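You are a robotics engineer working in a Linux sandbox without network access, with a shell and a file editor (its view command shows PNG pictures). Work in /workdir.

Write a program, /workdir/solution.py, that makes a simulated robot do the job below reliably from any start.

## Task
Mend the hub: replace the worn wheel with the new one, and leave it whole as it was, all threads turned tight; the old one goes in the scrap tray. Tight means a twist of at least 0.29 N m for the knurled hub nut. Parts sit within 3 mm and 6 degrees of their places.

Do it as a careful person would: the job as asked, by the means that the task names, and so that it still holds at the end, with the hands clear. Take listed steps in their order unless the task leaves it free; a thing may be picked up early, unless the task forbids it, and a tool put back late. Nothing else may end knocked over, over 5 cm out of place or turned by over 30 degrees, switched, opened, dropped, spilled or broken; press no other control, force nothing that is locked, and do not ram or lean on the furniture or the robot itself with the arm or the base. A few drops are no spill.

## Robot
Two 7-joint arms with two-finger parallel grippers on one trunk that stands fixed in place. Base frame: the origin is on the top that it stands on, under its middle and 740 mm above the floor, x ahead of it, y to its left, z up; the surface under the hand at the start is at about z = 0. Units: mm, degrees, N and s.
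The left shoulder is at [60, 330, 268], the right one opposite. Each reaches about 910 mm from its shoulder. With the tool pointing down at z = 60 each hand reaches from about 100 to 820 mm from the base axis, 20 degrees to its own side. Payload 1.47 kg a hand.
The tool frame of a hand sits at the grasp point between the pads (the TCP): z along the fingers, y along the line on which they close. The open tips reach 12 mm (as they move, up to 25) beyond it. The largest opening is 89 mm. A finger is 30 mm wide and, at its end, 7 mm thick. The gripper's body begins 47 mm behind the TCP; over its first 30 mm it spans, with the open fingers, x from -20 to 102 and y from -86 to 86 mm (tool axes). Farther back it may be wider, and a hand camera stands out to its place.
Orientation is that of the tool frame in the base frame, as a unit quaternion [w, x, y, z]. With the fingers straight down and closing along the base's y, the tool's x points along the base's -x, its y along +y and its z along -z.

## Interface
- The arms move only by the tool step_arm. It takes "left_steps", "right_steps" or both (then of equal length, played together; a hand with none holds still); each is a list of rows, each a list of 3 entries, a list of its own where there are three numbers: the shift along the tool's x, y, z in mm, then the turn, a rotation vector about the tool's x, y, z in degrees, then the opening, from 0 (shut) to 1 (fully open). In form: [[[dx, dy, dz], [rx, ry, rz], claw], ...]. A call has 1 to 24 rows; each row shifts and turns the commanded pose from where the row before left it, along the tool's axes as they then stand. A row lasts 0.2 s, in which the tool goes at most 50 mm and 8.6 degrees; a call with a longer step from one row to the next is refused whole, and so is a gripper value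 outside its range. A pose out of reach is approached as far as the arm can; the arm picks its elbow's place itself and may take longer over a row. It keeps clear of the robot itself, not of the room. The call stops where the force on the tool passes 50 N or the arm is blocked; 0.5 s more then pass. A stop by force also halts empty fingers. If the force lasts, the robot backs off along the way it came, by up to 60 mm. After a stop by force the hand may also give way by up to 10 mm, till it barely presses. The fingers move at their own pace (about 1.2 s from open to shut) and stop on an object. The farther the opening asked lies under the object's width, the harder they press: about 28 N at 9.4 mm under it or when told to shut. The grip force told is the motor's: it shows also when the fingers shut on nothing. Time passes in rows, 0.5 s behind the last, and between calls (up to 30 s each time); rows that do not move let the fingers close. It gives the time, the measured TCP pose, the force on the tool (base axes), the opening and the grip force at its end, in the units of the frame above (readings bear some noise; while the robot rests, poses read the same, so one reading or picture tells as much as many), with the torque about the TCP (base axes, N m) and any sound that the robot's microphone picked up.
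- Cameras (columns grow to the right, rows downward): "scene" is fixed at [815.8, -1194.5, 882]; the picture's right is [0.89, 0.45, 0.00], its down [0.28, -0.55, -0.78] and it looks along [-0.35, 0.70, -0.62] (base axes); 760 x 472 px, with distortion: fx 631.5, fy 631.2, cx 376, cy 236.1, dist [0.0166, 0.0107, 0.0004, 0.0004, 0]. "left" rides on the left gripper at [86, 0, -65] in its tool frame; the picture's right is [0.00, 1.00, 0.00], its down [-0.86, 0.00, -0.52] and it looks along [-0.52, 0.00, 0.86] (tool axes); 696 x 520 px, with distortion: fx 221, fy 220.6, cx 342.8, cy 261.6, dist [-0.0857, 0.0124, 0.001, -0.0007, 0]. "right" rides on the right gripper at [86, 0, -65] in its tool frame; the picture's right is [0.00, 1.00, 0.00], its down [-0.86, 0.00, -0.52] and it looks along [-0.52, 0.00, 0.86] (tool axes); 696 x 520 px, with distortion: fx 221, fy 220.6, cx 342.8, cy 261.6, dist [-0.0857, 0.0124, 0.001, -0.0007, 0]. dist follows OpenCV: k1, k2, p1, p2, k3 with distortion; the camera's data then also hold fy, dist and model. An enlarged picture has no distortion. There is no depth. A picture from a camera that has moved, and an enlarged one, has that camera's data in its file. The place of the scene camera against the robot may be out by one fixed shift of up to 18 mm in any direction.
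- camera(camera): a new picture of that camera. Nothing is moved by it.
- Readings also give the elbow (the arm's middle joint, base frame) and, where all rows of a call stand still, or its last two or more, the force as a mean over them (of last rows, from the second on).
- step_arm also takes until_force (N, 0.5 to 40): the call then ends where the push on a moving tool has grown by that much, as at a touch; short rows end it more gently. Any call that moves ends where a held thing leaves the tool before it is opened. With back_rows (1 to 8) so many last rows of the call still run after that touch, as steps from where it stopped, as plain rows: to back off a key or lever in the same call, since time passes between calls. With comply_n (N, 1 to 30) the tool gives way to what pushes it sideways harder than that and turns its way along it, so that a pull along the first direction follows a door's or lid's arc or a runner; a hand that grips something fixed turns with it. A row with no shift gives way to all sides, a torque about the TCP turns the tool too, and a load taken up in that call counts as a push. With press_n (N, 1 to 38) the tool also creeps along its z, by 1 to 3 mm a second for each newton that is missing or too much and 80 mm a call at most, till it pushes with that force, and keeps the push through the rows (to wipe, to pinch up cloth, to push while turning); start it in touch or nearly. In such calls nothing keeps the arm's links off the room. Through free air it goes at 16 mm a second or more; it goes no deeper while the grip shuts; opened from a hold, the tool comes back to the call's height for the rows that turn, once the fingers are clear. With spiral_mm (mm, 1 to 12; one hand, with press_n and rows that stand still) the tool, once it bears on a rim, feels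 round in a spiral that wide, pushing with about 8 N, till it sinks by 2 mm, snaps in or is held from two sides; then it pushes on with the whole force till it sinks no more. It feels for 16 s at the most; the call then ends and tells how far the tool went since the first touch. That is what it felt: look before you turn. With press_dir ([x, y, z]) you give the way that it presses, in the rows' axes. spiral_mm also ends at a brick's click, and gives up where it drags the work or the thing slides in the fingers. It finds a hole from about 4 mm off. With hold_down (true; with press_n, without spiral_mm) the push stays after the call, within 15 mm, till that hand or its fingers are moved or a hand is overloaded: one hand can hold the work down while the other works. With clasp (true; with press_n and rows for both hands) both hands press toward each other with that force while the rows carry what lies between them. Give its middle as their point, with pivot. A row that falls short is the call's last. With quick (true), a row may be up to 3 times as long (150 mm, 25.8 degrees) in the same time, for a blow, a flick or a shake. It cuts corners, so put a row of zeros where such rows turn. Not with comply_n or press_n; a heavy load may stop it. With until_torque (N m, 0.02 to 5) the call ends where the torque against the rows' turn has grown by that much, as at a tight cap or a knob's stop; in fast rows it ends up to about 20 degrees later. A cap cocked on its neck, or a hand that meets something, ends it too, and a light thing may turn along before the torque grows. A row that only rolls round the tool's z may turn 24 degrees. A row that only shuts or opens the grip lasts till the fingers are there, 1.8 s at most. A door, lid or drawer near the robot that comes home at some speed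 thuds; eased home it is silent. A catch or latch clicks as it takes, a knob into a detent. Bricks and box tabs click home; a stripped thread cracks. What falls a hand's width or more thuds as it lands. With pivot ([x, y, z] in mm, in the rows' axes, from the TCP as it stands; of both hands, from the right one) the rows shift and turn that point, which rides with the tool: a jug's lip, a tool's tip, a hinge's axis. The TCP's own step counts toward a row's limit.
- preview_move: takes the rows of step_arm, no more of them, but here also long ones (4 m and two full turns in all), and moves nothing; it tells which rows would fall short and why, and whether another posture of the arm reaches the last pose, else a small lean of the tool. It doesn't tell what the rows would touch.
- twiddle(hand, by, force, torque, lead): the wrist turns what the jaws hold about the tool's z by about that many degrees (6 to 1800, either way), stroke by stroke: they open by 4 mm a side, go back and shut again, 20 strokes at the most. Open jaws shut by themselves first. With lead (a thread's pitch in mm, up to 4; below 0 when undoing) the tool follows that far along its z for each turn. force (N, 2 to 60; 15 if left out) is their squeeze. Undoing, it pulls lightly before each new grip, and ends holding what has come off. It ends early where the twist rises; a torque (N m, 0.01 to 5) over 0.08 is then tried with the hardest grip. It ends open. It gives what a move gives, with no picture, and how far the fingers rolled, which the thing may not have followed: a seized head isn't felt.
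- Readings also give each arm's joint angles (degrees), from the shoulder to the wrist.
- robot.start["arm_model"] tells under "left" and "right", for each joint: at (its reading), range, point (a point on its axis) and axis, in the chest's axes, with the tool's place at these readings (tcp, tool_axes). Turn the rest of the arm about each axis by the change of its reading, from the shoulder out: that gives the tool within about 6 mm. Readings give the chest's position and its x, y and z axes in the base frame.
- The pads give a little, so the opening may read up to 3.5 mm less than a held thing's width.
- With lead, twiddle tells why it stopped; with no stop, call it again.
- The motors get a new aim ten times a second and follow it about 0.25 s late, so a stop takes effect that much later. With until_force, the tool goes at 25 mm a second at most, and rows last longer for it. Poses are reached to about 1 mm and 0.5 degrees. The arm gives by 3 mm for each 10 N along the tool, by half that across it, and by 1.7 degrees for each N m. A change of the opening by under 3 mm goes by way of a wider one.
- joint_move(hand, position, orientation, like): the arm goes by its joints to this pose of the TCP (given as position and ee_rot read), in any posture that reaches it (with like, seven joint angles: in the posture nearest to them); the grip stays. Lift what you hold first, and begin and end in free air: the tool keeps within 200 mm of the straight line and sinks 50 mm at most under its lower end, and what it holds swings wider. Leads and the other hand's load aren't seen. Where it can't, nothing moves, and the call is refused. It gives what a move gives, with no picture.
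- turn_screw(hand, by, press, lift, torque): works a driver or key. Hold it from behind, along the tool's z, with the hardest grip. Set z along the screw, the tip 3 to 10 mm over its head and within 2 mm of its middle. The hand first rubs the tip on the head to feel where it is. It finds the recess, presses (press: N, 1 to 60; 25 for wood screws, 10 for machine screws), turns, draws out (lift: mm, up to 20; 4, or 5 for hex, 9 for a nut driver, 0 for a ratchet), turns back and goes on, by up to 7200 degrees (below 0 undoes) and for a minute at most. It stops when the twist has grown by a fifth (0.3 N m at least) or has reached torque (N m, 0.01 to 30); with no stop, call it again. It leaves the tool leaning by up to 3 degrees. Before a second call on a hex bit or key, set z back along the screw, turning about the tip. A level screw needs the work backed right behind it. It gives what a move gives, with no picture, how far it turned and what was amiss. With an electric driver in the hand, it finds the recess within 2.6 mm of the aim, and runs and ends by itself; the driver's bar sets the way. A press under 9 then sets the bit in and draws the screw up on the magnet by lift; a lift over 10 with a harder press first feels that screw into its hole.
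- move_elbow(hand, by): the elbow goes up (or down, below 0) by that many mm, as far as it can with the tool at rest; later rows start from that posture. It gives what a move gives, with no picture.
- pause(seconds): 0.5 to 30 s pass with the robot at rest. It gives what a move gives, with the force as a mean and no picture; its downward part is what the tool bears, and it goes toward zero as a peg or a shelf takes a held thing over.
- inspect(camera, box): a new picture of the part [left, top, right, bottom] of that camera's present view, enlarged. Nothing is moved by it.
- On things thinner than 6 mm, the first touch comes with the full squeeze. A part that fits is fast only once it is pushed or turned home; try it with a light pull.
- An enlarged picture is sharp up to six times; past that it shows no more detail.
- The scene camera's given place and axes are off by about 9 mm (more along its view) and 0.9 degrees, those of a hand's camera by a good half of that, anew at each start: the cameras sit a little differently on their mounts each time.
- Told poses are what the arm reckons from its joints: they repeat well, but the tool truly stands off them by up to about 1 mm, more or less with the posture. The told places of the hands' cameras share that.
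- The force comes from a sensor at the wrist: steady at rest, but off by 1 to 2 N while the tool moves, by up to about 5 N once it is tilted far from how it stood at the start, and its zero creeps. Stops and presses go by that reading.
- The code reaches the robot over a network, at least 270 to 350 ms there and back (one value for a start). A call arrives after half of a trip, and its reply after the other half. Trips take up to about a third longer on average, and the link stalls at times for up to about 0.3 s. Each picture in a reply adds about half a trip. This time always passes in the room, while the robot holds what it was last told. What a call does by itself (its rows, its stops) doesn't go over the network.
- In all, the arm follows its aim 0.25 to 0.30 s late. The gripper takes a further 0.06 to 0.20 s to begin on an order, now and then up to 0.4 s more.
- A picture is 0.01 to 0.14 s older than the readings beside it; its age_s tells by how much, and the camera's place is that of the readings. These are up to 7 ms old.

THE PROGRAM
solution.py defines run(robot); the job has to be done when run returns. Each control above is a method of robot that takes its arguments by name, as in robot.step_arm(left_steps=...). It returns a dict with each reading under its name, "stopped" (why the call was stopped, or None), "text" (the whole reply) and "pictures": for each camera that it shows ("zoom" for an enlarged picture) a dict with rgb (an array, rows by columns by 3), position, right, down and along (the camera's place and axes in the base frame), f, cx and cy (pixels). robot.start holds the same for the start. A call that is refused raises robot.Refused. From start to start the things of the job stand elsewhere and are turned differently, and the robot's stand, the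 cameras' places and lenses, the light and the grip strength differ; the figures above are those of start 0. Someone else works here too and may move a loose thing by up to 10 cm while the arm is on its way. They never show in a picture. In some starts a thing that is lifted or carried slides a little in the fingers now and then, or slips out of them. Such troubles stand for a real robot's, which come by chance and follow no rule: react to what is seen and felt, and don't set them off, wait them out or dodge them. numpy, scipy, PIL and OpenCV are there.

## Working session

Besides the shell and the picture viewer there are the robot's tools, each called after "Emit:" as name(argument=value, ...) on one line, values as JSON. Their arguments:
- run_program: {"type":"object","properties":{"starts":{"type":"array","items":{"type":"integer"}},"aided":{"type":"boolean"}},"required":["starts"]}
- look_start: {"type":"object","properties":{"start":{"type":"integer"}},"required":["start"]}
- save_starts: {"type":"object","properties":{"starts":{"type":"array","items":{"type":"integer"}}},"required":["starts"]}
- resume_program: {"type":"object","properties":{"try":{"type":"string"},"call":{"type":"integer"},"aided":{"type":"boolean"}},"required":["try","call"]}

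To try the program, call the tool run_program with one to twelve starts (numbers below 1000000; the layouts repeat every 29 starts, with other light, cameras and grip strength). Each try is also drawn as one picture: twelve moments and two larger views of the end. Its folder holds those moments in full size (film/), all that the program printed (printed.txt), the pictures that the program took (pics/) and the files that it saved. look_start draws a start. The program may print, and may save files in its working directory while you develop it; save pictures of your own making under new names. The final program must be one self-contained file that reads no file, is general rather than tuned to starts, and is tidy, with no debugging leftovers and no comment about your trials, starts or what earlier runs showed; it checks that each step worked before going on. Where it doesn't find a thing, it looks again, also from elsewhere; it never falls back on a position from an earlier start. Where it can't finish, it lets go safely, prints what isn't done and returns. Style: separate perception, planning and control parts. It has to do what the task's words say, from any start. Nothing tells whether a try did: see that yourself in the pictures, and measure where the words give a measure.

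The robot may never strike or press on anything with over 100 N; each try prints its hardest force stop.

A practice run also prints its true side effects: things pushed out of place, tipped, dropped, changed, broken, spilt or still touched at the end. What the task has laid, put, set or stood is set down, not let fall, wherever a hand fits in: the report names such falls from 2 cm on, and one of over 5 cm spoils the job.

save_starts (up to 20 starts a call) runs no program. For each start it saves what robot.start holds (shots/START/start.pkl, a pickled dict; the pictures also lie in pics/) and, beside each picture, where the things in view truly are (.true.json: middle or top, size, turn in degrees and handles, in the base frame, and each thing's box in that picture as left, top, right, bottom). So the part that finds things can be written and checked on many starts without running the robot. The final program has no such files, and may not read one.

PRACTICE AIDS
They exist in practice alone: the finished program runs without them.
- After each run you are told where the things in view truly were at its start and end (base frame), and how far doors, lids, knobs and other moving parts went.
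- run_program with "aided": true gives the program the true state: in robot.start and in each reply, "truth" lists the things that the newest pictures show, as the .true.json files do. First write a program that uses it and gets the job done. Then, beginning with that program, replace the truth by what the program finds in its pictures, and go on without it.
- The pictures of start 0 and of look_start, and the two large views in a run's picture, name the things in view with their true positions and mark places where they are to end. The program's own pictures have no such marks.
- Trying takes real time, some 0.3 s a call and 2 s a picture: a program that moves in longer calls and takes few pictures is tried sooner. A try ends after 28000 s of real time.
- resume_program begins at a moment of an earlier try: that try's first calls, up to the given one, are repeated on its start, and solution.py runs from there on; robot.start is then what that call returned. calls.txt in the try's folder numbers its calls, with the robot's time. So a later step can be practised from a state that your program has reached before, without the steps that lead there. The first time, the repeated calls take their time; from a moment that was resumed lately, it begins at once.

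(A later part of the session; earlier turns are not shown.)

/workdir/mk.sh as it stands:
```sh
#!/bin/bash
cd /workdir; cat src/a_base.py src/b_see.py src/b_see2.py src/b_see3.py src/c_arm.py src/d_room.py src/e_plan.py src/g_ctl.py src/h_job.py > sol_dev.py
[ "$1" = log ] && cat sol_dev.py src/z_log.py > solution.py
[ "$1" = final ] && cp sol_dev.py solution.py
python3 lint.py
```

```bash
cd /workdir && ./mk.sh final && wc solution.py && sed -n 1,420p solution.py
```

```text
 1737  9140 80188 solution.py
"""Change the wheel on the hub.

One hand undoes the nut and parks it, the keyed collar and the flange on the
bench. A wheel is wider than a gripper opens, so both hands clasp it by the
rim: the worn one goes to the scrap tray, the new one on to the hub. The small
parts go back in their order, and the nut is turned tight against the wrist's
sensor.

Sections: geometry, perception, planning, control, the job.
Units: mm, degrees, N and N m; everything is in the base frame unless noted.
"""
from contextlib import suppress
from dataclasses import dataclass
from functools import partial
from itertools import product

import cv2
import numpy as np
from scipy import ndimage
from scipy.optimize import least_squares, minimize
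from scipy.spatial.transform import Rotation


# =============================================================================
# Geometry
# =============================================================================

@dataclass(frozen=True)
class Part:
    """A ring-shaped part. seat is the height of its underside on the hub; rings
    are the circles that show on it, each a radius and a height."""
    name: str
    radius: float
    height: float
    seat: float
    rings: tuple


WHEEL_RINGS = ((74.75, 13), (34, 13), (17.25, 13))
NEW_WHEEL = Part("new wheel", 75.0, 13.0, 66.0, WHEEL_RINGS)
WORN_WHEEL = Part("worn wheel", 75.0, 13.0, 66.0, WHEEL_RINGS)
FLANGE = Part("outer flange", 29.0, 14.0, 79.0, ((28, 14), (29, 13), (11.2, 14)))
COLLAR = Part("keyed collar", 22.0, 10.0, 93.0, ((21.35, 10), (22.15, 9.2), (11.3, 10)))
NUT = Part("hub nut", 24.0, 19.0, 103.0, ((23.4, 19), (10.5, 19)))
WHEELS, SMALL_PARTS = (NEW_WHEEL, WORN_WHEEL), (NUT, COLLAR, FLANGE)

SPINDLE_TOP = 113.0
REST_SEAT = 56.0            # underside of the new wheel on its rest
HUB_SHAPE = ((78, 14), (32, 66), (11, SPINDLE_TOP))     # radius and top of each step
REST_SHAPE = ((52, REST_SEAT), (16, 65))
TRAY_SIZE = (220.0, 210.0)
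TRAY_RIM, TRAY_FLOOR = 26.0, 4.0
LEAFLET_SIZE = (420.0, 193.0, 265.0)
LEAFLET_LEAN = 135.0        # how far its top stands behind its foot
PITCH, THREAD_LENGTH = 1.5, 6.6
FULL_OPENING = 88.8
WHEEL_CARRIED_AT = SPINDLE_TOP + 13
OVER_ALL = 172.0            # a TCP this high passes over the hub
SIDES = ("left", "right")
WORKER, HELPER = SIDES      # the left hand has the most room at the hub
UP = np.array([0.0, 0.0, 1.0])


@dataclass(frozen=True)
class Placed:
    """Where a thing stands and how it is turned."""
    place: np.ndarray
    angle: float

    def local(self, points):
        """The points' distances along the angle's bearing, across it and upward."""
        return np.moveaxis((points - self.place) @ turn(UP * self.angle), -1, 0)


class Trouble(Exception):
    """A step that did not work."""


def vec(*values):
    return np.array(values, float)


def at_height(point, z):
    return vec(point[0], point[1], z)


def direction(angle):
    """Level unit vector(s) at this bearing."""
    angle = np.radians(angle)
    return np.stack([np.cos(angle), np.sin(angle), np.zeros_like(angle)], -1)


def bearing(vector):
    return float(np.degrees(np.arctan2(vector[1], vector[0])))


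def wrapped(angle):
    return (angle + 180.0) % 360.0 - 180.0


def level_distance(a, b):
    return np.hypot(a[..., 0] - b[..., 0], a[..., 1] - b[..., 1])


def tries_round(spacing, rings):
    """Level shifts to try in turn: none, then ever wider rings of them."""
    yield np.zeros(3)
    for ring in range(1, rings + 1):
        yield from ring * spacing * direction(np.arange(0, 360, 60 / ring))


def turn(rotation_vectors):
    return Rotation.from_rotvec(rotation_vectors, degrees=True).as_matrix()


def pose(point, heading, lean=0.0):
    """A hand's pose: the TCP, the bearing of its x, and how far it leans about that."""
    return vec(*point[:3], heading, lean)


def shifted(hand_pose, shift):
    return hand_pose + vec(*shift, 0, 0)


def raised_to(hand_pose, z):
    return pose(at_height(hand_pose, z), *hand_pose[3:])


def divided(poses, stride, turning):
    """The poses after the first, with as many between them as the steps' sizes ask for."""
    path = []
    for a, b in zip(poses, poses[1:]):
        count = max(np.linalg.norm((b - a)[..., :3], axis=-1).max() / stride,
                    np.linalg.norm((b - a)[..., 3:], axis=-1).max() / turning)
        path += list(np.linspace(a, b, int(count) + 2)[1:])
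    return path


def tool_axes(poses):
    """The tool's x, y and z as columns, for one pose or many."""
    heading, lean = poses[..., 3:4], poses[..., 4:5]
    return turn(heading * UP) @ turn(lean * vec(1, 0, 0)) @ np.diag([1.0, -1.0, -1.0])


def tip_reach(opening):
    """How far the fingertips stand beyond the TCP; they swing on 55 mm links."""
    return float(np.sqrt(55.0 ** 2 - (opening / 2 - 8.9) ** 2) - 30.0)


def grip_height(part):
    """The TCP's height over a small part's underside, with the tips just clear of it."""
    return tip_reach(2 * part.radius) + 2.0


def clasp_poses(station, gap=0.0):
    """Both hands' poses, each this far off touching a wheel's rim. A station is the middle
    of the wheel's underside, the bearing from it of the left hand, and that hand's lean.

    An upright hand is open and cradles the rim with the edges of its two fingers.
    For more reach the left one leans away instead, and pushes with its shut tips."""
    place, (angle, lean) = station[:3], station[3:]
    outward = direction(angle)
    left, right = (pose(place + way * (74.3 + gap) * outward + 12.5 * UP, angle + 90 - 90 * way)
                   for way in (1, -1))
    if lean:
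        left = pose(place + (74.0 + gap) * outward + 6.0 * UP, angle + 90, lean)
        left = shifted(left, -tool_axes(left) @ vec(0, -7, tip_reach(0)))
    return np.array([left, right])

# =============================================================================
# Perception
# =============================================================================

class Grid:
    """A level raster of places; its first index runs along x, its second along y."""

    def __init__(self, low, high, step):
        self.low, self.step = np.array(low[:2], float), step
        ticks = [np.arange(low[i], high[i], step) for i in (0, 1)]
        self.xy = np.stack(np.meshgrid(*ticks, indexing="ij"), -1).astype(float)

    @classmethod
    def around(cls, centre, half, step):
        return cls(centre[:2] - half, centre[:2] + half, step)

    def points(self, z):
        return np.dstack([self.xy, np.full(self.xy.shape[:2], z)])

    def offsets(self, half):
        """Places about a middle cell, for templates."""
        count = int(np.ceil(half / self.step))
        return np.mgrid[-count:count + 1, -count:count + 1] * float(self.step)

    def peak(self, scores):
        cell = np.unravel_index(np.argmax(scores), scores.shape)
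        return self.xy[cell], float(scores[cell])


WORK_AREA = Grid((-150, -850), (900, 650), 3)


class View:
    """A picture of a hand camera. mount is the shift and turn by which the
    camera truly sits off its told place, in the camera's own axes."""

    def __init__(self, picture, balance, mount=np.zeros(6)):
        self.lens = picture
        self.image = cv2.GaussianBlur((picture["rgb"] * balance).astype(np.float32), (0, 0), 0.8)
        told = np.array([picture["right"], picture["down"], picture["along"]], float)
        self.position = np.array(picture["position"], float) + mount[:3] @ told
        self.axes = turn(mount[3:]).T @ told

    def rays(self, points):
        local = (points - self.position) @ self.axes.T
        depth = np.maximum(local[..., 2], 1.0)
        return np.clip(local[..., 0] / depth, -3, 3), np.clip(local[..., 1] / depth, -3, 3)

    def project(self, points):
        x, y = self.rays(points)
        k1, k2, p1, p2, k3 = self.lens.get("dist", np.zeros(5))
        r2 = x * x + y * y
        gain = 1 + r2 * (k1 + r2 * (k2 + r2 * k3))
        across = x * gain + 2 * p1 * x * y + p2 * (r2 + 2 * x * x)
        down = y * gain + 2 * p2 * x * y + p1 * (r2 + 2 * y * y)
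        return (self.lens["cx"] + self.lens["f"] * across,
                self.lens["cy"] + self.lens.get("fy", self.lens["f"]) * down)

    def shows(self, points):
        """Whether the points are in the picture and not behind the open gripper."""
        u, v = self.project(points)
        x, y = self.rays(points)
        gripper = (y > 0.64) | (y > 0.1) & (abs(x) > 0.3) & (abs(x) < 0.5 + 1.5 * y)
        height, width = self.image.shape[:2]
        return (u > 2) & (u < width - 3) & (v > 2) & (v < height - 3) & ~gripper

    def colours(self, points):
        """The colours seen at a two-dimensional array of points."""
        u, v = self.project(points)
        return cv2.remap(self.image, u.astype(np.float32), v.astype(np.float32),
                         cv2.INTER_LINEAR, borderMode=cv2.BORDER_REPLICATE)

    def tones(self, points):
        """As colours, on a scale where a change of hue counts for more than a shadow."""
        logs = np.log(self.colours(points) + 15)
        return 2 * logs - logs.mean(-1, keepdims=True)


def white_balance(picture):
    """Colour gains from the gripper's white body at the foot of a whole picture."""
    height, width = picture["rgb"].shape[:2]
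    white = np.median(picture["rgb"][height - 30:, 2 * width // 5:3 * width // 5], axis=(0, 1))
    return white.mean() / np.maximum(white, 1)


def shares(colours):
    """Red, green and blue against the brightness."""
    return np.moveaxis(colours / (colours.mean(-1, keepdims=True) + 10), -1, 0)


def is_green(colours, least=0.075):
    red, green, blue = shares(colours)
    tinted = (green - red > least) & (green > blue)
    brightness = colours.mean(-1)
    return tinted & (brightness > 0.4 * np.median(brightness[tinted])) if tinted.any() else tinted


def is_red(colours):
    red, green, blue = shares(colours)
    return (red - green > 0.2) & (green - blue < 0.25)


def is_yellow(colours):
    red, green, blue = shares(colours)
    return (red > green) & (green - blue > 0.25)


def is_blue(colours):
    red, _, blue = shares(colours)
    return blue - red > 0.3


def correlate(values, template):
    return cv2.filter2D(values.astype(np.float32), -1, template.astype(np.float32),
                        borderType=cv2.BORDER_CONSTANT)


def colour_map(views, test, z):
    """For each place of the work area at this height: in how many views it
    passes the colour test, and in how many it shows."""
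    points = WORK_AREA.points(z)
    shown = [view.shows(points) for view in views]
    passed = [ndimage.binary_opening(test(view.colours(points)) & seen, np.ones((3, 3)))
              for view, seen in zip(views, shown)]
    return np.sum(passed, 0), np.sum(shown, 0)


def bare_bench(views):
    """1 where the bench top is seen bare, -1 where something else is, 0 where nothing is seen."""
    green, shown = colour_map(views, is_green, 0.0)
    patches, _ = ndimage.label(green)
    large = np.bincount(patches.ravel())[patches] * WORK_AREA.step ** 2 > 80 ** 2
    return np.where((green > 0) & large, 1.0, -np.sign(shown))


def best_match(evidence, inside, outside, half, angles):
    """Where and how turned the evidence is highest inside a shape and lowest round it."""
    x, y = WORK_AREA.offsets(half)
    best = (None, 0.0, -np.inf)
    for angle in angles:
        cos, sin, _ = direction(angle)
        along, across = x * cos + y * sin, y * cos - x * sin
        plus, minus = inside(along, across), outside(along, across)
        place, score = WORK_AREA.peak(correlate(evidence, plus / plus.sum() - minus / minus.sum()))
        if score > best[2]:
            best = (at_height(place, 0.0), float(angle), score)
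    return best


def find_wall(bench):
    """The longest straight edge at which the bench ends ahead: its normal and distance."""
    bare = WORK_AREA.xy[(bench > 0) & ~ndimage.binary_erosion(bench > 0)]
    edge = WORK_AREA.xy[(bench > 0) & ndimage.binary_dilation(bench < 0)]
    if len(edge) == 0:
        return None
    normals = direction(np.arange(-70, 70, 0.5))
    ends = np.sort(bare @ normals[:, :2].T, axis=0)[-5]
    lengths = (np.abs(edge @ normals[:, :2].T - ends) < 12).sum(0) * WORK_AREA.step
    best = np.argmax(lengths)
    return (normals[best], ends[best] - 6) if lengths[best] > 150 else None


def find_leaflet(bench, wall):
    """The leaflet by its foot, a long edge with bare bench before it."""
    if wall is not None:
        bench = bench * (WORK_AREA.points(0.0) @ wall[0] < wall[1] - 40)
    half = LEAFLET_SIZE[0] / 2
    foot, facing, score = best_match(
        bench, lambda back, side: (abs(side) < half) & (back < 0) & (back > -12),
        lambda back, side: (abs(side) < half) & (back > 0) & (back < 12),
        half + 10, np.arange(-80, 81, 1.5))
    return Placed(foot, facing) if score > 1.2 else None


def find_tray(views):
    """The red tray's middle, and the bearing of its longer side."""
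    red, shown = colour_map(views, is_red, TRAY_RIM)

    def beyond(along, across):
        return np.maximum(abs(along) - TRAY_SIZE[0] / 2, abs(across) - TRAY_SIZE[1] / 2)

    middle, angle, score = best_match(
        red / np.maximum(shown, 1), lambda *at: abs(beyond(*at) + 12) < 12,
        lambda *at: abs(beyond(*at) - 12) < 12, 190, np.arange(-90, 90, 3))
    return Placed(middle, angle) if score > 0.5 else None


def ring_votes(view, rings, grid, z):
    """For each place of the grid, how well edges run round it at these radii."""
    points = grid.points(z)
    tones = view.tones(points)
    gx, gy = (ndimage.gaussian_filter(tones, (0.8, 0.8, 0), order=order)
              for order in ((1, 0, 0), (0, 1, 0)))
    weight = view.shows(points) / (np.sum(gx * gx + gy * gy, -1) + 0.05 ** 2)
    x, y = grid.offsets(max(rings) + 3 * grid.step)
    band = np.mean([np.exp(-0.5 * ((np.hypot(x, y) - radius) / grid.step) ** 2) / radius
                    for radius in rings], 0)
    band /= band.sum()
    angle = 2 * np.arctan2(y, x)
    return (correlate(weight * np.sum(gx * gx - gy * gy, -1), band * np.cos(angle))
            + correlate(weight * np.sum(2 * gx * gy, -1), band * np.sin(angle)))


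def edge_strengths(view, points, across):
    """From 0 to 1, how sharply the colour changes across each of the points."""
    change = np.linalg.norm(view.tones(points + across) - view.tones(points - across), axis=-1)
    return view.shows(points) * change / (change + 0.2)


def ring_strengths(view, rings, centre, width, axes=np.eye(3)):
    outward = direction(np.arange(0, 360, 3.0)) @ axes.T
    rings = np.array(rings)[:, None, :]
    points = centre + rings[..., :1] * outward + rings[..., 1:] * axes[:, 2]
    return edge_strengths(view, points, width * outward)


def climb(merit, start, steps):
    """The unknowns near the start at which the merit peaks; steps are the first ones tried."""
    return minimize(lambda unknowns: -merit(unknowns), start, method="Nelder-Mead",
                    options={"initial_simplex": np.vstack([start, start + steps]), "xatol": 0.02}).x


def fit_tray(view, tray):
    """The tray more exactly, by the outline of its rim as it is seen from above."""
    outward = direction(np.arange(0, 360, 90.0))[:, None]
    outline = outward + np.linspace(-0.9, 0.9, 40)[:, None] * np.cross(UP, outward)
    outline = outline * vec(*TRAY_SIZE, 0) / 2 + TRAY_RIM * UP

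    def sharpness(unknowns, width):
        axes = turn(UP * unknowns[2])
        points = at_height(unknowns, 0.0) + outline @ axes.T
        inner, outer = (view.tones(points + way * width * outward @ axes.T) for way in (-1, 1))
        return np.mean(view.shows(points) * np.tanh((inner - outer) @ vec(1, -1, 0) / 2))

    unknowns = at_height(tray.place, tray.angle)
    for width in (6.0, 3.0, 1.5):
        unknowns = climb(partial(sharpness, width=width), unknowns, width * np.diag([1, 1, 0.5]))
    return Placed(at_height(unknowns, 0.0), unknowns[2])


def fit_rings(view, rings, guess, reach):
    """The centre, within reach of the guess, about which the view best shows
    the rings (radius and height), and how much of the first one is sharp."""
    radius, top = rings[0]
    grid = Grid.around(guess, reach + radius + 5, 0.7)
    near = np.linalg.norm(grid.xy - guess[:2], axis=-1) <= reach
    radii = [r for r, height in rings if abs(height - top) <= 1]
    peaks = {z: grid.peak(near * ring_votes(view, radii, grid, z + top))
             for z in guess[2] + np.arange(-9, 10, 3)}
    z = max(peaks, key=lambda z: peaks[z][1])
    centre = at_height(peaks[z][0], z)
```

```bash
cd /workdir && sed -n 420,960p solution.py
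```

```text
    centre = at_height(peaks[z][0], z)
    sight = (centre - view.position) / np.linalg.norm(centre - view.position)
    for width in (1.0, 0.5, 0.25):
        centre = climb(lambda at: ring_strengths(view, rings, at, width).mean(), centre,
                       width * np.array([[1, 0, 0], [0, 1, 0], 3 * sight]))
    strengths = ring_strengths(view, rings[:1], centre, 0.8)
    return centre, float(np.mean(strengths > 0.4) / max(np.mean(strengths > 0), 0.4))


def fit_tilt(view, rings, centre, hinge):
    """How far rings near this centre are tipped about the hinge's direction."""
    top = rings[0][1]
    about_top = [(radius, height - top) for radius, height in rings]

    def sharpness(unknowns, width):
        axes = turn(3 * unknowns[3] * hinge)
        return ring_strengths(view, about_top, unknowns[:3], width, axes).mean()

    unknowns = np.r_[centre + top * UP, 0.0]
    for width in (2.0, 1.0, 0.4):
        unknowns = climb(partial(sharpness, width=width), unknowns, width * np.eye(4))
    return 3 * unknowns[3]


def has_colour_of(view, part, place):
    """Whether the top face there is pink for the new wheel, brass for the collar, else drab."""
    radii = part.radius * np.array([0.65, 0.75, 0.85])[:, None, None]
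    points = place + part.height * UP + radii * direction(np.arange(0, 360, 10))
    shown = view.shows(points)
    if not shown.any():
        return False
    colours = np.median(view.colours(points)[shown], axis=0)[None]
    tints = {NEW_WHEEL: is_red(colours)[0], COLLAR: is_yellow(colours)[0]}
    drab = not any([*tints.values(), is_green(colours, 0.15)[0], is_blue(colours)[0]])
    return tints.get(part, drab)


def likely_places(views, part, grid, floors, count):
    """Places where the views seem to show the part, the likeliest first.
    Each floor is a height, and the places of the grid at which it can lie that high."""
    places = []
    radii = [radius for radius, _ in part.rings[:2]]
    for z, possible in floors:
        top = z + part.height
        shown = np.sum([view.shows(grid.points(top)) for view in views], 0)
        votes = possible * sum(ring_votes(view, radii, grid, top) for view in views) / (shown + 1)
        for _ in range(2 * count):
            place, score = grid.peak(votes)
            votes[level_distance(grid.xy, place) < part.radius] = -1
            place = at_height(place, z)
            fitting = [has_colour_of(view, part, place) for view in views if view.shows(place)]
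            if score > 0.1 and 2 * sum(fitting) >= len(fitting):
                places.append((score, place))
    return [place for _, place in sorted(places, key=lambda found: -found[0])[:count]]


def find_mark(view, place):
    """The bearing of the dark line that shows where the collar's flat is, or None."""
    angles = np.arange(0, 360, 0.5)
    points = place + COLLAR.height * UP + np.arange(14, 19.5)[:, None, None] * direction(angles)
    redness = view.colours(points)[..., 0].mean(0)
    dark = 1 - redness / ndimage.median_filter(redness, 81, mode="wrap")
    darkest = np.argmax(ndimage.uniform_filter1d(dark, 15, mode="wrap"))
    if dark[darkest] < 0.25:
        return None
    off = wrapped(angles - angles[darkest])
    weights = (abs(off) < 10) * np.clip(dark / dark[darkest] - 0.3, 0, 0.4)
    return float(angles[darkest] + np.average(off, weights=weights))


def fit_mount(views, sightings, z):
    """A camera's mount and a fixed thing's place, from where it seemed to be in several views."""
    def misfit(unknowns):
        mount, place = unknowns[:6], at_height(unknowns[6:], z)
        errors = [mount / [5, 5, 5, 0.6, 0.6, 0.6]]
        for view, sighting in zip(views, sightings):
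            seen = view.axes @ (sighting - view.position)
            error = turn(mount[3:]) @ seen + mount[:3] - view.axes @ (place - view.position)
            in_depth = seen * (error @ seen) / (seen @ seen)
            errors.append((error - in_depth) / 0.3 + in_depth / 1.0)
        return np.concatenate(errors)

    fit = least_squares(misfit, np.r_[np.zeros(6), np.mean(sightings, 0)[:2]])
    return fit.x[:6], at_height(fit.x[6:], z), float(np.abs(fit.fun[6:]).max())


class Camera:
    """A hand's camera, with what has been learnt about its colours and its mount."""

    def __init__(self, robot, side, hands):
        self.robot, self.side, self.hands = robot, side, hands
        self.first = robot.start["pictures"][side]
        self.first_pose = hands.position(side), hands.axes(side)
        self.balance = white_balance(self.first)
        self.mount = np.zeros(6)

    def view(self, picture):
        return View(picture, self.balance, self.mount)

    def whole(self):
        return self.view(self.robot.camera(camera=self.side)["pictures"][self.side])

    def close_up(self, centre, radius):
        """An enlarged view of a level disc."""
        position, axes = self.first_pose
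        change = self.hands.axes(self.side) @ axes.T
        now = {name: change @ self.first[name] for name in ("right", "down", "along")}
        now["position"] = self.hands.position(self.side) + change @ (self.first["position"] - position)
        u, v = self.view(self.first | now).project(centre + radius * direction(np.arange(0, 360, 15)))
        height, width = self.first["rgb"].shape[:2]
        box = np.clip([u.min(), v.min(), u.max(), v.max()], [0, 0, 20, 20],
                      [width - 20, height - 20, width, height])
        reply = self.robot.inspect(camera=self.side, box=box.astype(int).tolist())
        return self.view(reply["pictures"]["zoom"])


# =============================================================================
# Planning
# =============================================================================

class Arm:
    """Kinematics and bulk of one arm, for many postures at once."""

    STRETCH = 642.0     # from the shoulder to the wrist, at most
    # Spheres round the hand: centre in the tool frame, and radius.
    PALM = [[0, 0, -200, 44], [0, 0, -155, 44], [0, 0, -118, 48], [-36, 0, -110, 26],
            [0, 28, -78, 31], [0, -28, -78, 31], [92, 0, -72, 24], [60, 0, -100, 14]]
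    OPEN_FINGER = [[0, 65, -60, 22], [0, 56, -28, 18], [0, 48, -2, 15]]
    SHUT_FINGER = [[0, 30, -48, 22], [0, 12, -16, 18], [0, 0, 10, 15]]

    def __init__(self, side, start):
        model = start["arm_model"][side]
        chest, axes = np.array(start["chest position"]), np.array(start["chest axes"])
        self.mirror = 1.0 if side == "right" else -1.0
        self.zero = np.array(model["at"], float)
        self.limits = np.array(model["range"], float)
        self.points = chest + np.array(model["point"]) @ axes
        self.axes = np.array(model["axis"]) @ axes
        self.axes /= np.linalg.norm(self.axes, axis=1, keepdims=True)
        self.tcp = chest + np.array(model["tcp"]) @ axes
        self.tool = (np.array(model["tool_axes"]) @ axes).T
        self.shoulder = self.points[1]

    def frames(self, joints):
        """TCP, tool axes, and each joint's point and axis."""
        rotation = np.tile(np.eye(3), (len(joints), 1, 1))
        offset = np.zeros((len(joints), 3))
        points, axes = [], []
        for point, axis, angle in zip(self.points, self.axes, (joints - self.zero).T):
            points.append(rotation @ point + offset)
            axes.append(rotation @ axis)
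            rotation = rotation @ turn(angle[:, None] * axis)
            offset = points[-1] - rotation @ point
        return (rotation @ self.tcp + offset, rotation @ self.tool,
                np.stack(points, 1), np.stack(axes, 1))

    def unwound(self, poses):
        """The poses with their headings counted within the wrist's one turn."""
        poses = np.array(poses, float)
        out = poses[..., :2] - self.shoulder[:2]
        middle = np.degrees(np.arctan2(out[..., 1], out[..., 0]))
        poses[..., 3] = middle + wrapped(poses[..., 3] - middle)
        return poses

    def step_toward(self, joints, poses):
        """The least change of the joints that goes to the poses, and the gap before it."""
        tcp, tool, points, axes = self.frames(joints)
        twist = Rotation.from_matrix(tool_axes(poses) @ tool.swapaxes(1, 2)).as_rotvec()
        error = np.hstack([(poses[:, :3] - tcp) / 1000, twist])
        rates = np.concatenate([np.cross(axes, tcp[:, None] - points) / 1000, axes], 2)
        normal = rates.swapaxes(1, 2) @ rates + 1e-4 * np.eye(6)
        change = (rates @ np.linalg.solve(normal, error[..., None]))[..., 0]
        return joints + np.degrees(change), 1000 * np.linalg.norm(error[:, :3], axis=1)

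    def postures(self, joints, start, poses, steps=12):
        """The joints at each of the poses, come to straight from start, and their misses."""
        joints = np.broadcast_to(joints, (len(poses), 7))
        for share in np.minimum(np.arange(1, steps + 3) / steps, 1):
            joints, miss = self.step_toward(joints, start + (poses - start) * share)
        return joints, miss

    def upright(self, poses, swivel=0.0):
        """The joints at poses near one another, and their misses, with the elbow
        up: the upper arm is rolled out of the upright plane by swivel alone."""
        middle = poses[:, :3].mean(0)
        out = bearing(middle - self.shoulder)
        joints = vec(self.mirror * out, 0, 0, 120, 0, 60, 0)
        start = pose(self.frames(joints[None])[0][0], out)
        joints, miss = self.postures(joints, start, self.unwound(poses))
        for settling in np.arange(10) < 8:
            joints[:, 2] += settling * np.clip(swivel - joints[:, 2], -15, 15)
            joints, miss = self.step_toward(joints, poses)
        return joints, miss

    def follow(self, joints, path):
        """The joints along one finely divided path, and their misses."""
        joints, passed, misses = joints[None], [], []
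        for target in path:
            for _ in range(3):
                joints, miss = self.step_toward(joints, target[None])
            passed.append(joints[0])
            misses.append(miss[0])
        return np.array(passed), np.array(misses)

    def spheres(self, joints, shut=False):
        """Centres and radii of spheres that cover the moving links; the hand's come last."""
        tcp, tool, points, axes = self.frames(joints)
        shoulder, elbow, wrist = points[:, 1], points[:, 3], points[:, 4]
        upper, fore = self.mirror * axes[:, 2], self.mirror * axes[:, 4]
        crook = wrist - fore * np.sum((wrist - elbow) * fore, 1, keepdims=True)
        by_shoulder, by_elbow = self.mirror * axes[:, 1], -self.mirror * axes[:, 3]
        by_wrist = -self.mirror * axes[:, 5]
        links = [
            (shoulder + 90 * by_shoulder, 52), (shoulder + 90 * by_shoulder + 60 * upper, 50),
            (shoulder + 85 * by_shoulder + 120 * upper, 52), (shoulder + 130 * upper, 52),
            (shoulder + 200 * upper, 46), (shoulder + 260 * upper, 48),
            (elbow, 48), (elbow + 85 * by_elbow, 48),
            ((elbow + crook) / 2 + 40 * fore + 100 * by_elbow, 42),
            (crook + 90 * fore + 85 * by_elbow, 45), (crook + 100 * fore, 48),
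            (crook + 165 * fore, 43), (crook + 230 * fore, 43),
            (crook + 245 * fore + 65 * by_wrist, 42), (wrist - 50 * fore + 75 * by_wrist, 38),
            (wrist + 65 * by_wrist, 42), (wrist, 42), (points[:, 6] - 90 * tool[..., 2], 45)]
        finger = np.array(self.SHUT_FINGER if shut else self.OPEN_FINGER)
        hand = np.vstack([self.PALM, finger, finger * [1, -1, 1, 1]])
        centres = np.concatenate([np.stack([centre for centre, _ in links], 1),
                                  tcp[:, None] + hand[:, :3] @ tool.swapaxes(1, 2)], 1)
        return centres, np.r_[[radius for _, radius in links], hand[:, 3]]

    def play(self, joints):
        """How far each posture is from the joints' ends and from full stretch, as a length."""
        ends = np.minimum(joints - self.limits[:, 0], self.limits[:, 1] - joints)
        stretch = np.linalg.norm(self.frames(joints)[2][:, 4] - self.shoulder, axis=1)
        return np.minimum((ends * [2, 2, 2, 20, 2, 2, 1]).min(1), self.STRETCH - stretch)

def gap_to_post(points, centre, radius, top):
    aside = np.hypot(points[..., 0] - centre[0], points[..., 1] - centre[1]) - radius
    return np.hypot(np.maximum(aside, 0), np.maximum(points[..., 2] - top, 0))


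def gap_to_mast(points):
    """The robot's own mast: a round foot, and a pole that leans back from it."""
    pole = np.hypot(0.97 * (points[..., 0] - 18 + 0.257 * points[..., 2]), points[..., 1]) - 24
    return np.minimum(pole, gap_to_post(points, (0, 0), 48, 48))


class Room:
    """What stands round the robot, as it was last seen."""

    def __init__(self):
        self.bench = self.wall = self.leaflet = self.tray = self.hub = self.rest = None
        self.parts = {}     # the middle of each part's underside

    def gaps(self, points, without=()):
        """The distance from each point to the nearest thing, some parts or "tray" left out."""
        gaps = [gap_to_mast(points)]
        gaps += [gap_to_post(points, place, part.radius, place[2] + part.height)
                 for part, place in self.parts.items() if part not in without]
        if self.hub is not None:
            gaps += [gap_to_post(points, self.hub, *size) for size in HUB_SHAPE]
        if self.rest is not None:
            gaps += [gap_to_post(points, self.rest, *size) for size in REST_SHAPE]
        if self.wall is not None:
            gaps.append(self.wall[1] - 15 - points @ self.wall[0])
        if self.leaflet is not None:
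            width, depth, height = LEAFLET_SIZE
            back, side, z = self.leaflet.local(points)
            face = (z * LEAFLET_LEAN - back * height) / np.hypot(LEAFLET_LEAN, height)
            off = np.maximum.reduce([face, back - depth, z - height, 0 * z])
            gaps.append(np.hypot(np.maximum(abs(side) - width / 2 - 8, 0), off) - 5)
        if self.tray is not None and "tray" not in without:
            along, across, z = self.tray.local(points)
            rim = np.maximum(abs(along) - TRAY_SIZE[0] / 2, abs(across) - TRAY_SIZE[1] / 2)
            gaps.append(np.hypot(rim + 2, np.maximum(z - TRAY_RIM, 0)) - 2)
        return np.minimum.reduce(gaps)

    def gap_round(self, part, places, without):
        """The least gap between the things and the part's underside at these places."""
        radii = part.radius * np.array([0.3, 0.65, 1.0])[:, None, None, None]
        return self.gaps(places[:, None] + radii * direction(np.arange(0, 360, 20)), without).min()

    def seat_of(self, part):
        return at_height(self.hub, part.seat)

    def is_seated(self, part):
        return np.linalg.norm(self.parts[part] - self.seat_of(part)) < 3

    def stack_at(self, place):
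        """The parts that lie over or under the place."""
        return [part for part, at in self.parts.items() if level_distance(at, place) < part.radius]

    def floors(self, part, grid):
        """The heights at which the part may have come to lie, each with its places on the grid:
        the bench and the tray, the wheels' tops and the spindle."""
        tops = [(self.parts[wheel] + wheel.height * UP, wheel.radius + 5)
                for wheel in WHEELS if wheel is not part]
        tops += [(self.seat_of(part), 12), (at_height(self.hub, SPINDLE_TOP - 3), 12)]
        if part is NEW_WHEEL:
            tops.append((self.rest, 150))
        return [(0.0, self.gaps(grid.points(0.0), (*self.parts, "tray")) > 5),
                *((middle[2], level_distance(grid.xy, middle) < radius) for middle, radius in tops)]

    def free_places(self, radius, spacing):
        """Places on the bench with bare top for this far round them."""
        bare = ndimage.distance_transform_edt(self.bench > 0) * WORK_AREA.step
        skip = round(spacing / WORK_AREA.step)
        places = WORK_AREA.points(0.0)[::skip, ::skip][bare[::skip, ::skip] > radius]
        return places[self.gaps(places) > radius]


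@dataclass(frozen=True)
class Clasp:
    """A way for a wheel between both hands: its stations from where it lies to
    where it is set down, and each arm's joints at them."""
    merit: float
    stations: np.ndarray
    joints: dict


class Planner:
    """Chooses poses and ways that keep the arms clear of the room and of each other."""

    MARGIN = 5.0        # the least clearance that is accepted
    AMPLE = 25.0        # more than this is no better

    def __init__(self, room, hands):
        self.room, self.hands, self.arms = room, hands, hands.arms

    def own_clearance(self, side, joints, without=(), shut=False):
        """For each posture, the room left to things and, counted alike, to the arm's limits."""
        arm = self.arms[side]
        centres, radii = arm.spheres(joints, shut)
        gaps = self.room.gaps(centres, without)
        for column in (self.arms[name].shoulder for name in SIDES):
            gaps[:, 6:] = np.minimum(gaps[:, 6:], gap_to_post(centres[:, 6:], column, 55, 310))
        return np.minimum((gaps - radii).min(1), arm.play(joints))

    def mutual_clearance(self, joints):
        (left, radii), (right, _) = (self.arms[side].spheres(joints[side]) for side in SIDES)
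        squares = (np.sum(left ** 2, -1)[:, :, None] + np.sum(right ** 2, -1)[:, None]
                   - 2 * left @ right.swapaxes(1, 2))
        return (np.sqrt(squares) - radii[:, None] - radii).min((1, 2))

    def clearance(self, side, joints, misses=0.0, without=()):
        """As own_clearance, with the other arm where it is now."""
        both = {name: joints if name == side else self.hands.joints(name)[None] for name in SIDES}
        room = np.minimum(self.own_clearance(side, joints, without), self.mutual_clearance(both))
        return np.minimum(room, self.AMPLE) - 100 * (np.asarray(misses) > 1)

    def path_clearance(self, side, poses, without=()):
        """The least clearance on straight lines through the poses, from where the hand is."""
        path = divided([self.hands.pose(side), *poses], 20, 10)
        return self.clearance(side, *self.arms[side].follow(self.hands.joints(side), path),
                              without).min()

    def route(self, side, goal):
        """Postures to swing through to the goal's: itself, or one other before it."""
        start = self.hands.joints(side)
        shares = np.linspace(0, 1, 16)[:, None, None]

        def least(a, b):
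            joints = (a + shares * (b - a)).reshape(-1, 7)
            return self.clearance(side, joints).reshape(len(shares), -1).min(0)

        wanted = self.clearance(side, np.array([start, goal])).min() - 3
        if least(start[None], goal[None])[0] >= wanted:
            return [goal]
        places = np.mgrid[150:451:75, -480:321:80, 220:421:100].reshape(3, -1).T
        detours, misses = self.arms[side].upright(
            np.array([pose(place, bearing(place - self.arms[side].shoulder)) for place in places]))
        detours = np.vstack([np.c_[detours[misses < 1, :6], np.full(sum(misses < 1), roll)]
                             for roll in (start[6], (start[6] + goal[6]) / 2, goal[6])])
        clear = np.minimum(least(start[None], detours), least(detours, goal[None]))
        length = np.linalg.norm(detours - start, axis=1) + np.linalg.norm(detours - goal, axis=1)
        best = np.argmax(np.minimum(clear, wanted) - length / 100)
        if clear[best] < min(wanted, self.MARGIN):
            raise Trouble(f"no clear way for the {side} arm")
        return [detours[best], goal]

    def best_pose(self, side, target, heading, aside=0.0, without=()):
        """A clear pose near the wanted heading, with the target that far toward its camera."""
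        turns = wrapped(np.arange(0, 360, 15.0))
        poses = np.array([pose(target - aside * direction(angle), angle)
                          for angle in heading + turns])
        clear = self.clearance(side, *self.arms[side].upright(poses), without)
        best = np.argmax(np.minimum(clear, 15) - abs(turns) / 20)
        if clear[best] < 0:
            raise Trouble(f"no room for the {side} hand there")
        return self.arms[side].unwound(poses[best])

    def hand_for(self, part, place):
        """The hand to see to the part there: the worker, unless only the helper has room."""
        heights = [OVER_ALL] if part in WHEELS else [OVER_ALL, place[2] + grip_height(part)]
        poses = np.array([pose(at_height(place, z), heading)
                          for z in heights for heading in range(0, 360, 30)])

        def room_for(side):
            joints, misses = self.arms[side].upright(poses)
            clear = self.own_clearance(side, joints, [part, *self.room.stack_at(place)])
            return min((clear - 100 * (misses > 1)).reshape(len(heights), -1).min(0).max(), 2)

        return max((WORKER, HELPER), key=room_for)

    def stroke(self, side):
        """The lowest and highest headings to which the hand can roll where it is."""
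        here, ends = self.hands.pose(side), []
        for way in (-1, 1):
            path = here + np.outer(way * np.arange(0, 340, 5), [0, 0, 0, 1, 0])
            joints, misses = self.arms[side].follow(self.hands.joints(side), path)
            clear = self.clearance(side, joints, misses, SMALL_PARTS) > 12
            clear[:4] = clear[4]
            ends.append(path[max(np.argmin(np.r_[clear, False]) - 1, 0), 3])
        return ends

    def carrying_way(self, side, part, target):
        """Poses that bring the held part level over the target and down to it, round
        what is in the way; and the clearance along them."""
        here = self.hands.pose(side)
        over = raised_to(target, here[2])
        best = -np.inf, None
        for bow in (0, 70, -70, 140, -140):
            way = [shifted((here + over) / 2, bow * direction(bearing(over - here) + 90)), over, target]
            clear = self.path_clearance(side, way, (part,))
            if clear > best[0] + 3:
                best = clear, way
            if clear > 15:
                break
        return best

    def parking_costs(self, side, part, poses):
        """What speaks against leaving the held part at each pose: a long way, one that passes
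        over other things, the edge of the worker's reach, the mast, and the wheel's way."""
        here, room = self.hands.pose(side), self.room
        passed = np.linspace(here, poses, 12)[..., :3] * [1, 1, 0]
        over_things = (room.gaps(passed, (part,)) < part.radius) & (
            level_distance(passed, room.hub) > HUB_SHAPE[0][0] + part.radius + 1)
        reach = level_distance(poses, self.arms[WORKER].shoulder)
        return (level_distance(poses, here) / 30 + abs(poses[:, 3] - here[3]) / 30
                + 8 * over_things.any(0) + np.maximum(abs(reach - 450) - 140, 0) / 6
                + np.maximum(230 - np.hypot(*poses.T[:2]), 0) / 12
                + 12 * (level_distance(poses, room.tray.place) < 250))

    def parking_way(self, side, part):
        """A way to a free place, not far off, where the held part can be left."""
        here, arm = self.hands.pose(side), self.arms[side]
        places = self.room.free_places(part.radius + 22, 21)
        places = places[(level_distance(places, self.room.hub) < 480) & (places[:, 0] > 90)
                        & (level_distance(places, self.arms[WORKER].shoulder) < 690)]
        poses = [pose(at_height(place, grip_height(part)), here[3] + angle)
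                 for place in places for angle in range(0, 360, 45)]
        if poses:
            poses = arm.unwound(poses)
            joints, misses = arm.postures(self.hands.joints(side), here, poses)
            clear = self.clearance(side, joints, misses, (part,))
            for best in np.argsort(self.parking_costs(side, part, poses) - clear)[:25]:
                along, way = self.carrying_way(side, part, poses[best])
                if along > max(self.MARGIN, min(clear[best] - 3, 12)):
                    return way
        raise Trouble(f"no free place for the {part.name}")

    def clasp_clearances(self, stations, swivel, without):
        """The clearances and joints along many ways at once, each a column of stations.
        The elbows' swivel is that at the end of the way, from where the joints are traced back."""
        pairs = np.array([[clasp_poses(station, 3.0) for station in row] for row in stations])
        joints, clear = {}, []
        for side, poses in zip(SIDES, np.moveaxis(pairs, 2, 0)):
            arm = self.arms[side]
            passed = [arm.upright(poses[-1], swivel)]
            for later, earlier in zip(poses[::-1], poses[-2::-1]):
                passed.insert(0, arm.postures(passed[0][0], later, earlier, steps=3))
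            joints[side], misses = map(np.concatenate, zip(*passed))
            shut = poses[0, 0, 4] > 0
            clear.append(self.own_clearance(side, joints[side], without, shut) - 100 * (misses > 1))
        clear = np.minimum.reduce([*clear, self.mutual_clearance(joints) - 14])
        shape = stations.shape[:2]
        return clear.reshape(shape), {side: joints[side].reshape(*shape, 7) for side in SIDES}

    def place_in_tray(self, angle, lean):
        """Where a wheel clasped at this bearing leaves the fingers most room, and how much."""
        cradle = [(93, 56), (93, -56)]
        tips = [(91 + 27 * np.tan(np.radians(lean)), side) for side in (15, -15)] if lean else cradle
        tray = self.room.tray
        corners = np.vstack([tips, -np.array(cradle)]) @ turn(UP * (angle - tray.angle))[:2, :2].T
        high = np.maximum(corners.max(0), WORN_WHEEL.radius)
        low = np.minimum(corners.min(0), -WORN_WHEEL.radius)
        place = tray.place + turn(UP * tray.angle) @ vec(*-(low + high) / 2, TRAY_FLOOR)
        return place, np.min(np.array(TRAY_SIZE) - 6 - (high - low)) / 2

    def clasp_ends(self, wheel, lean):
        """The stations, all round, at which the wheel can be set down where it belongs,
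        and the room that the fingers have there."""
        bearings = self.room.tray.angle + np.arange(0, 360, 4.0)
        ends = [self.place_in_tray(angle, lean) if wheel is WORN_WHEEL
                else (self.room.seat_of(wheel), np.inf) for angle in bearings]
        places, slack = map(np.array, zip(*ends))
        return np.c_[places, bearings, np.full(len(bearings), lean)], slack

    def clasps_with(self, wheel, bow, swivel, lean, cost):
        """The clear ways with this bow of the path, swivel of the elbows and last lean."""
        without = (wheel, "tray")
        shares = np.r_[0, np.linspace(0, 1, 8), 1][:, None]
        ends, slack = self.clasp_ends(wheel, lean)
        starts = np.array([pose(self.room.parts[wheel], end[3], min(lean, 15)) for end in ends])
        sideways = pose(direction(bearing(ends[0] - starts[0]) + 90), 0)
        stations = np.array([starts + share * (ends - starts + 4 * bow * (1 - share) * sideways)
                             for share in shares])
        stations[1:-1, :, 2] = WHEEL_CARRIED_AT
        if self.room.gap_round(wheel, stations[1:-1, 0, :3], without) < self.MARGIN:
            return
        table, joints = self.clasp_clearances(stations, swivel, without)
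        table[-1] = np.minimum(table[-1], 2.5 * slack)
        rows, count = np.arange(len(shares)), len(ends)
        for swing in range(-30, 31, 2):
            cells = np.round(np.arange(count) + swing * shares).astype(int) % count
            clear = np.take_along_axis(table, cells, 1).min(0)
            merit = np.minimum(clear, 15) - abs(swing) / 6 - cost
            merit += ndimage.uniform_filter1d(np.clip(clear, 0, 25), 9, mode="wrap") / 16
            best = np.argmax(merit)
            if clear[best] > 0:
                chosen = rows, cells[:, best]
                yield Clasp(merit[best], stations[chosen],
                            {side: joints[side][chosen] for side in SIDES})

    def clasps(self, wheel):
        """Different ways for both hands to carry the wheel to where it belongs, the best first."""
        found, distinct = [], []
        for bow, swivel, lean in product((0, 40, -40), (0, -25, 25, -55), (0, 15, 22, 29, 35, 41)):
            cost = abs(bow) / 20 + abs(swivel) / 18 + lean / (12 if wheel is WORN_WHEEL else 2)
            if all(clasp.merit < 13 - cost for clasp in found):
                found += self.clasps_with(wheel, bow, swivel, lean, cost)
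        for clasp in sorted(found, key=lambda clasp: -clasp.merit):
            if all(np.abs(wrapped(clasp.stations - other.stations)).max() > 14 for other in distinct):
                distinct.append(clasp)
        return distinct


# =============================================================================
# Control
# =============================================================================

class Hands:
    """Moves the hands and keeps the newest readings."""
```

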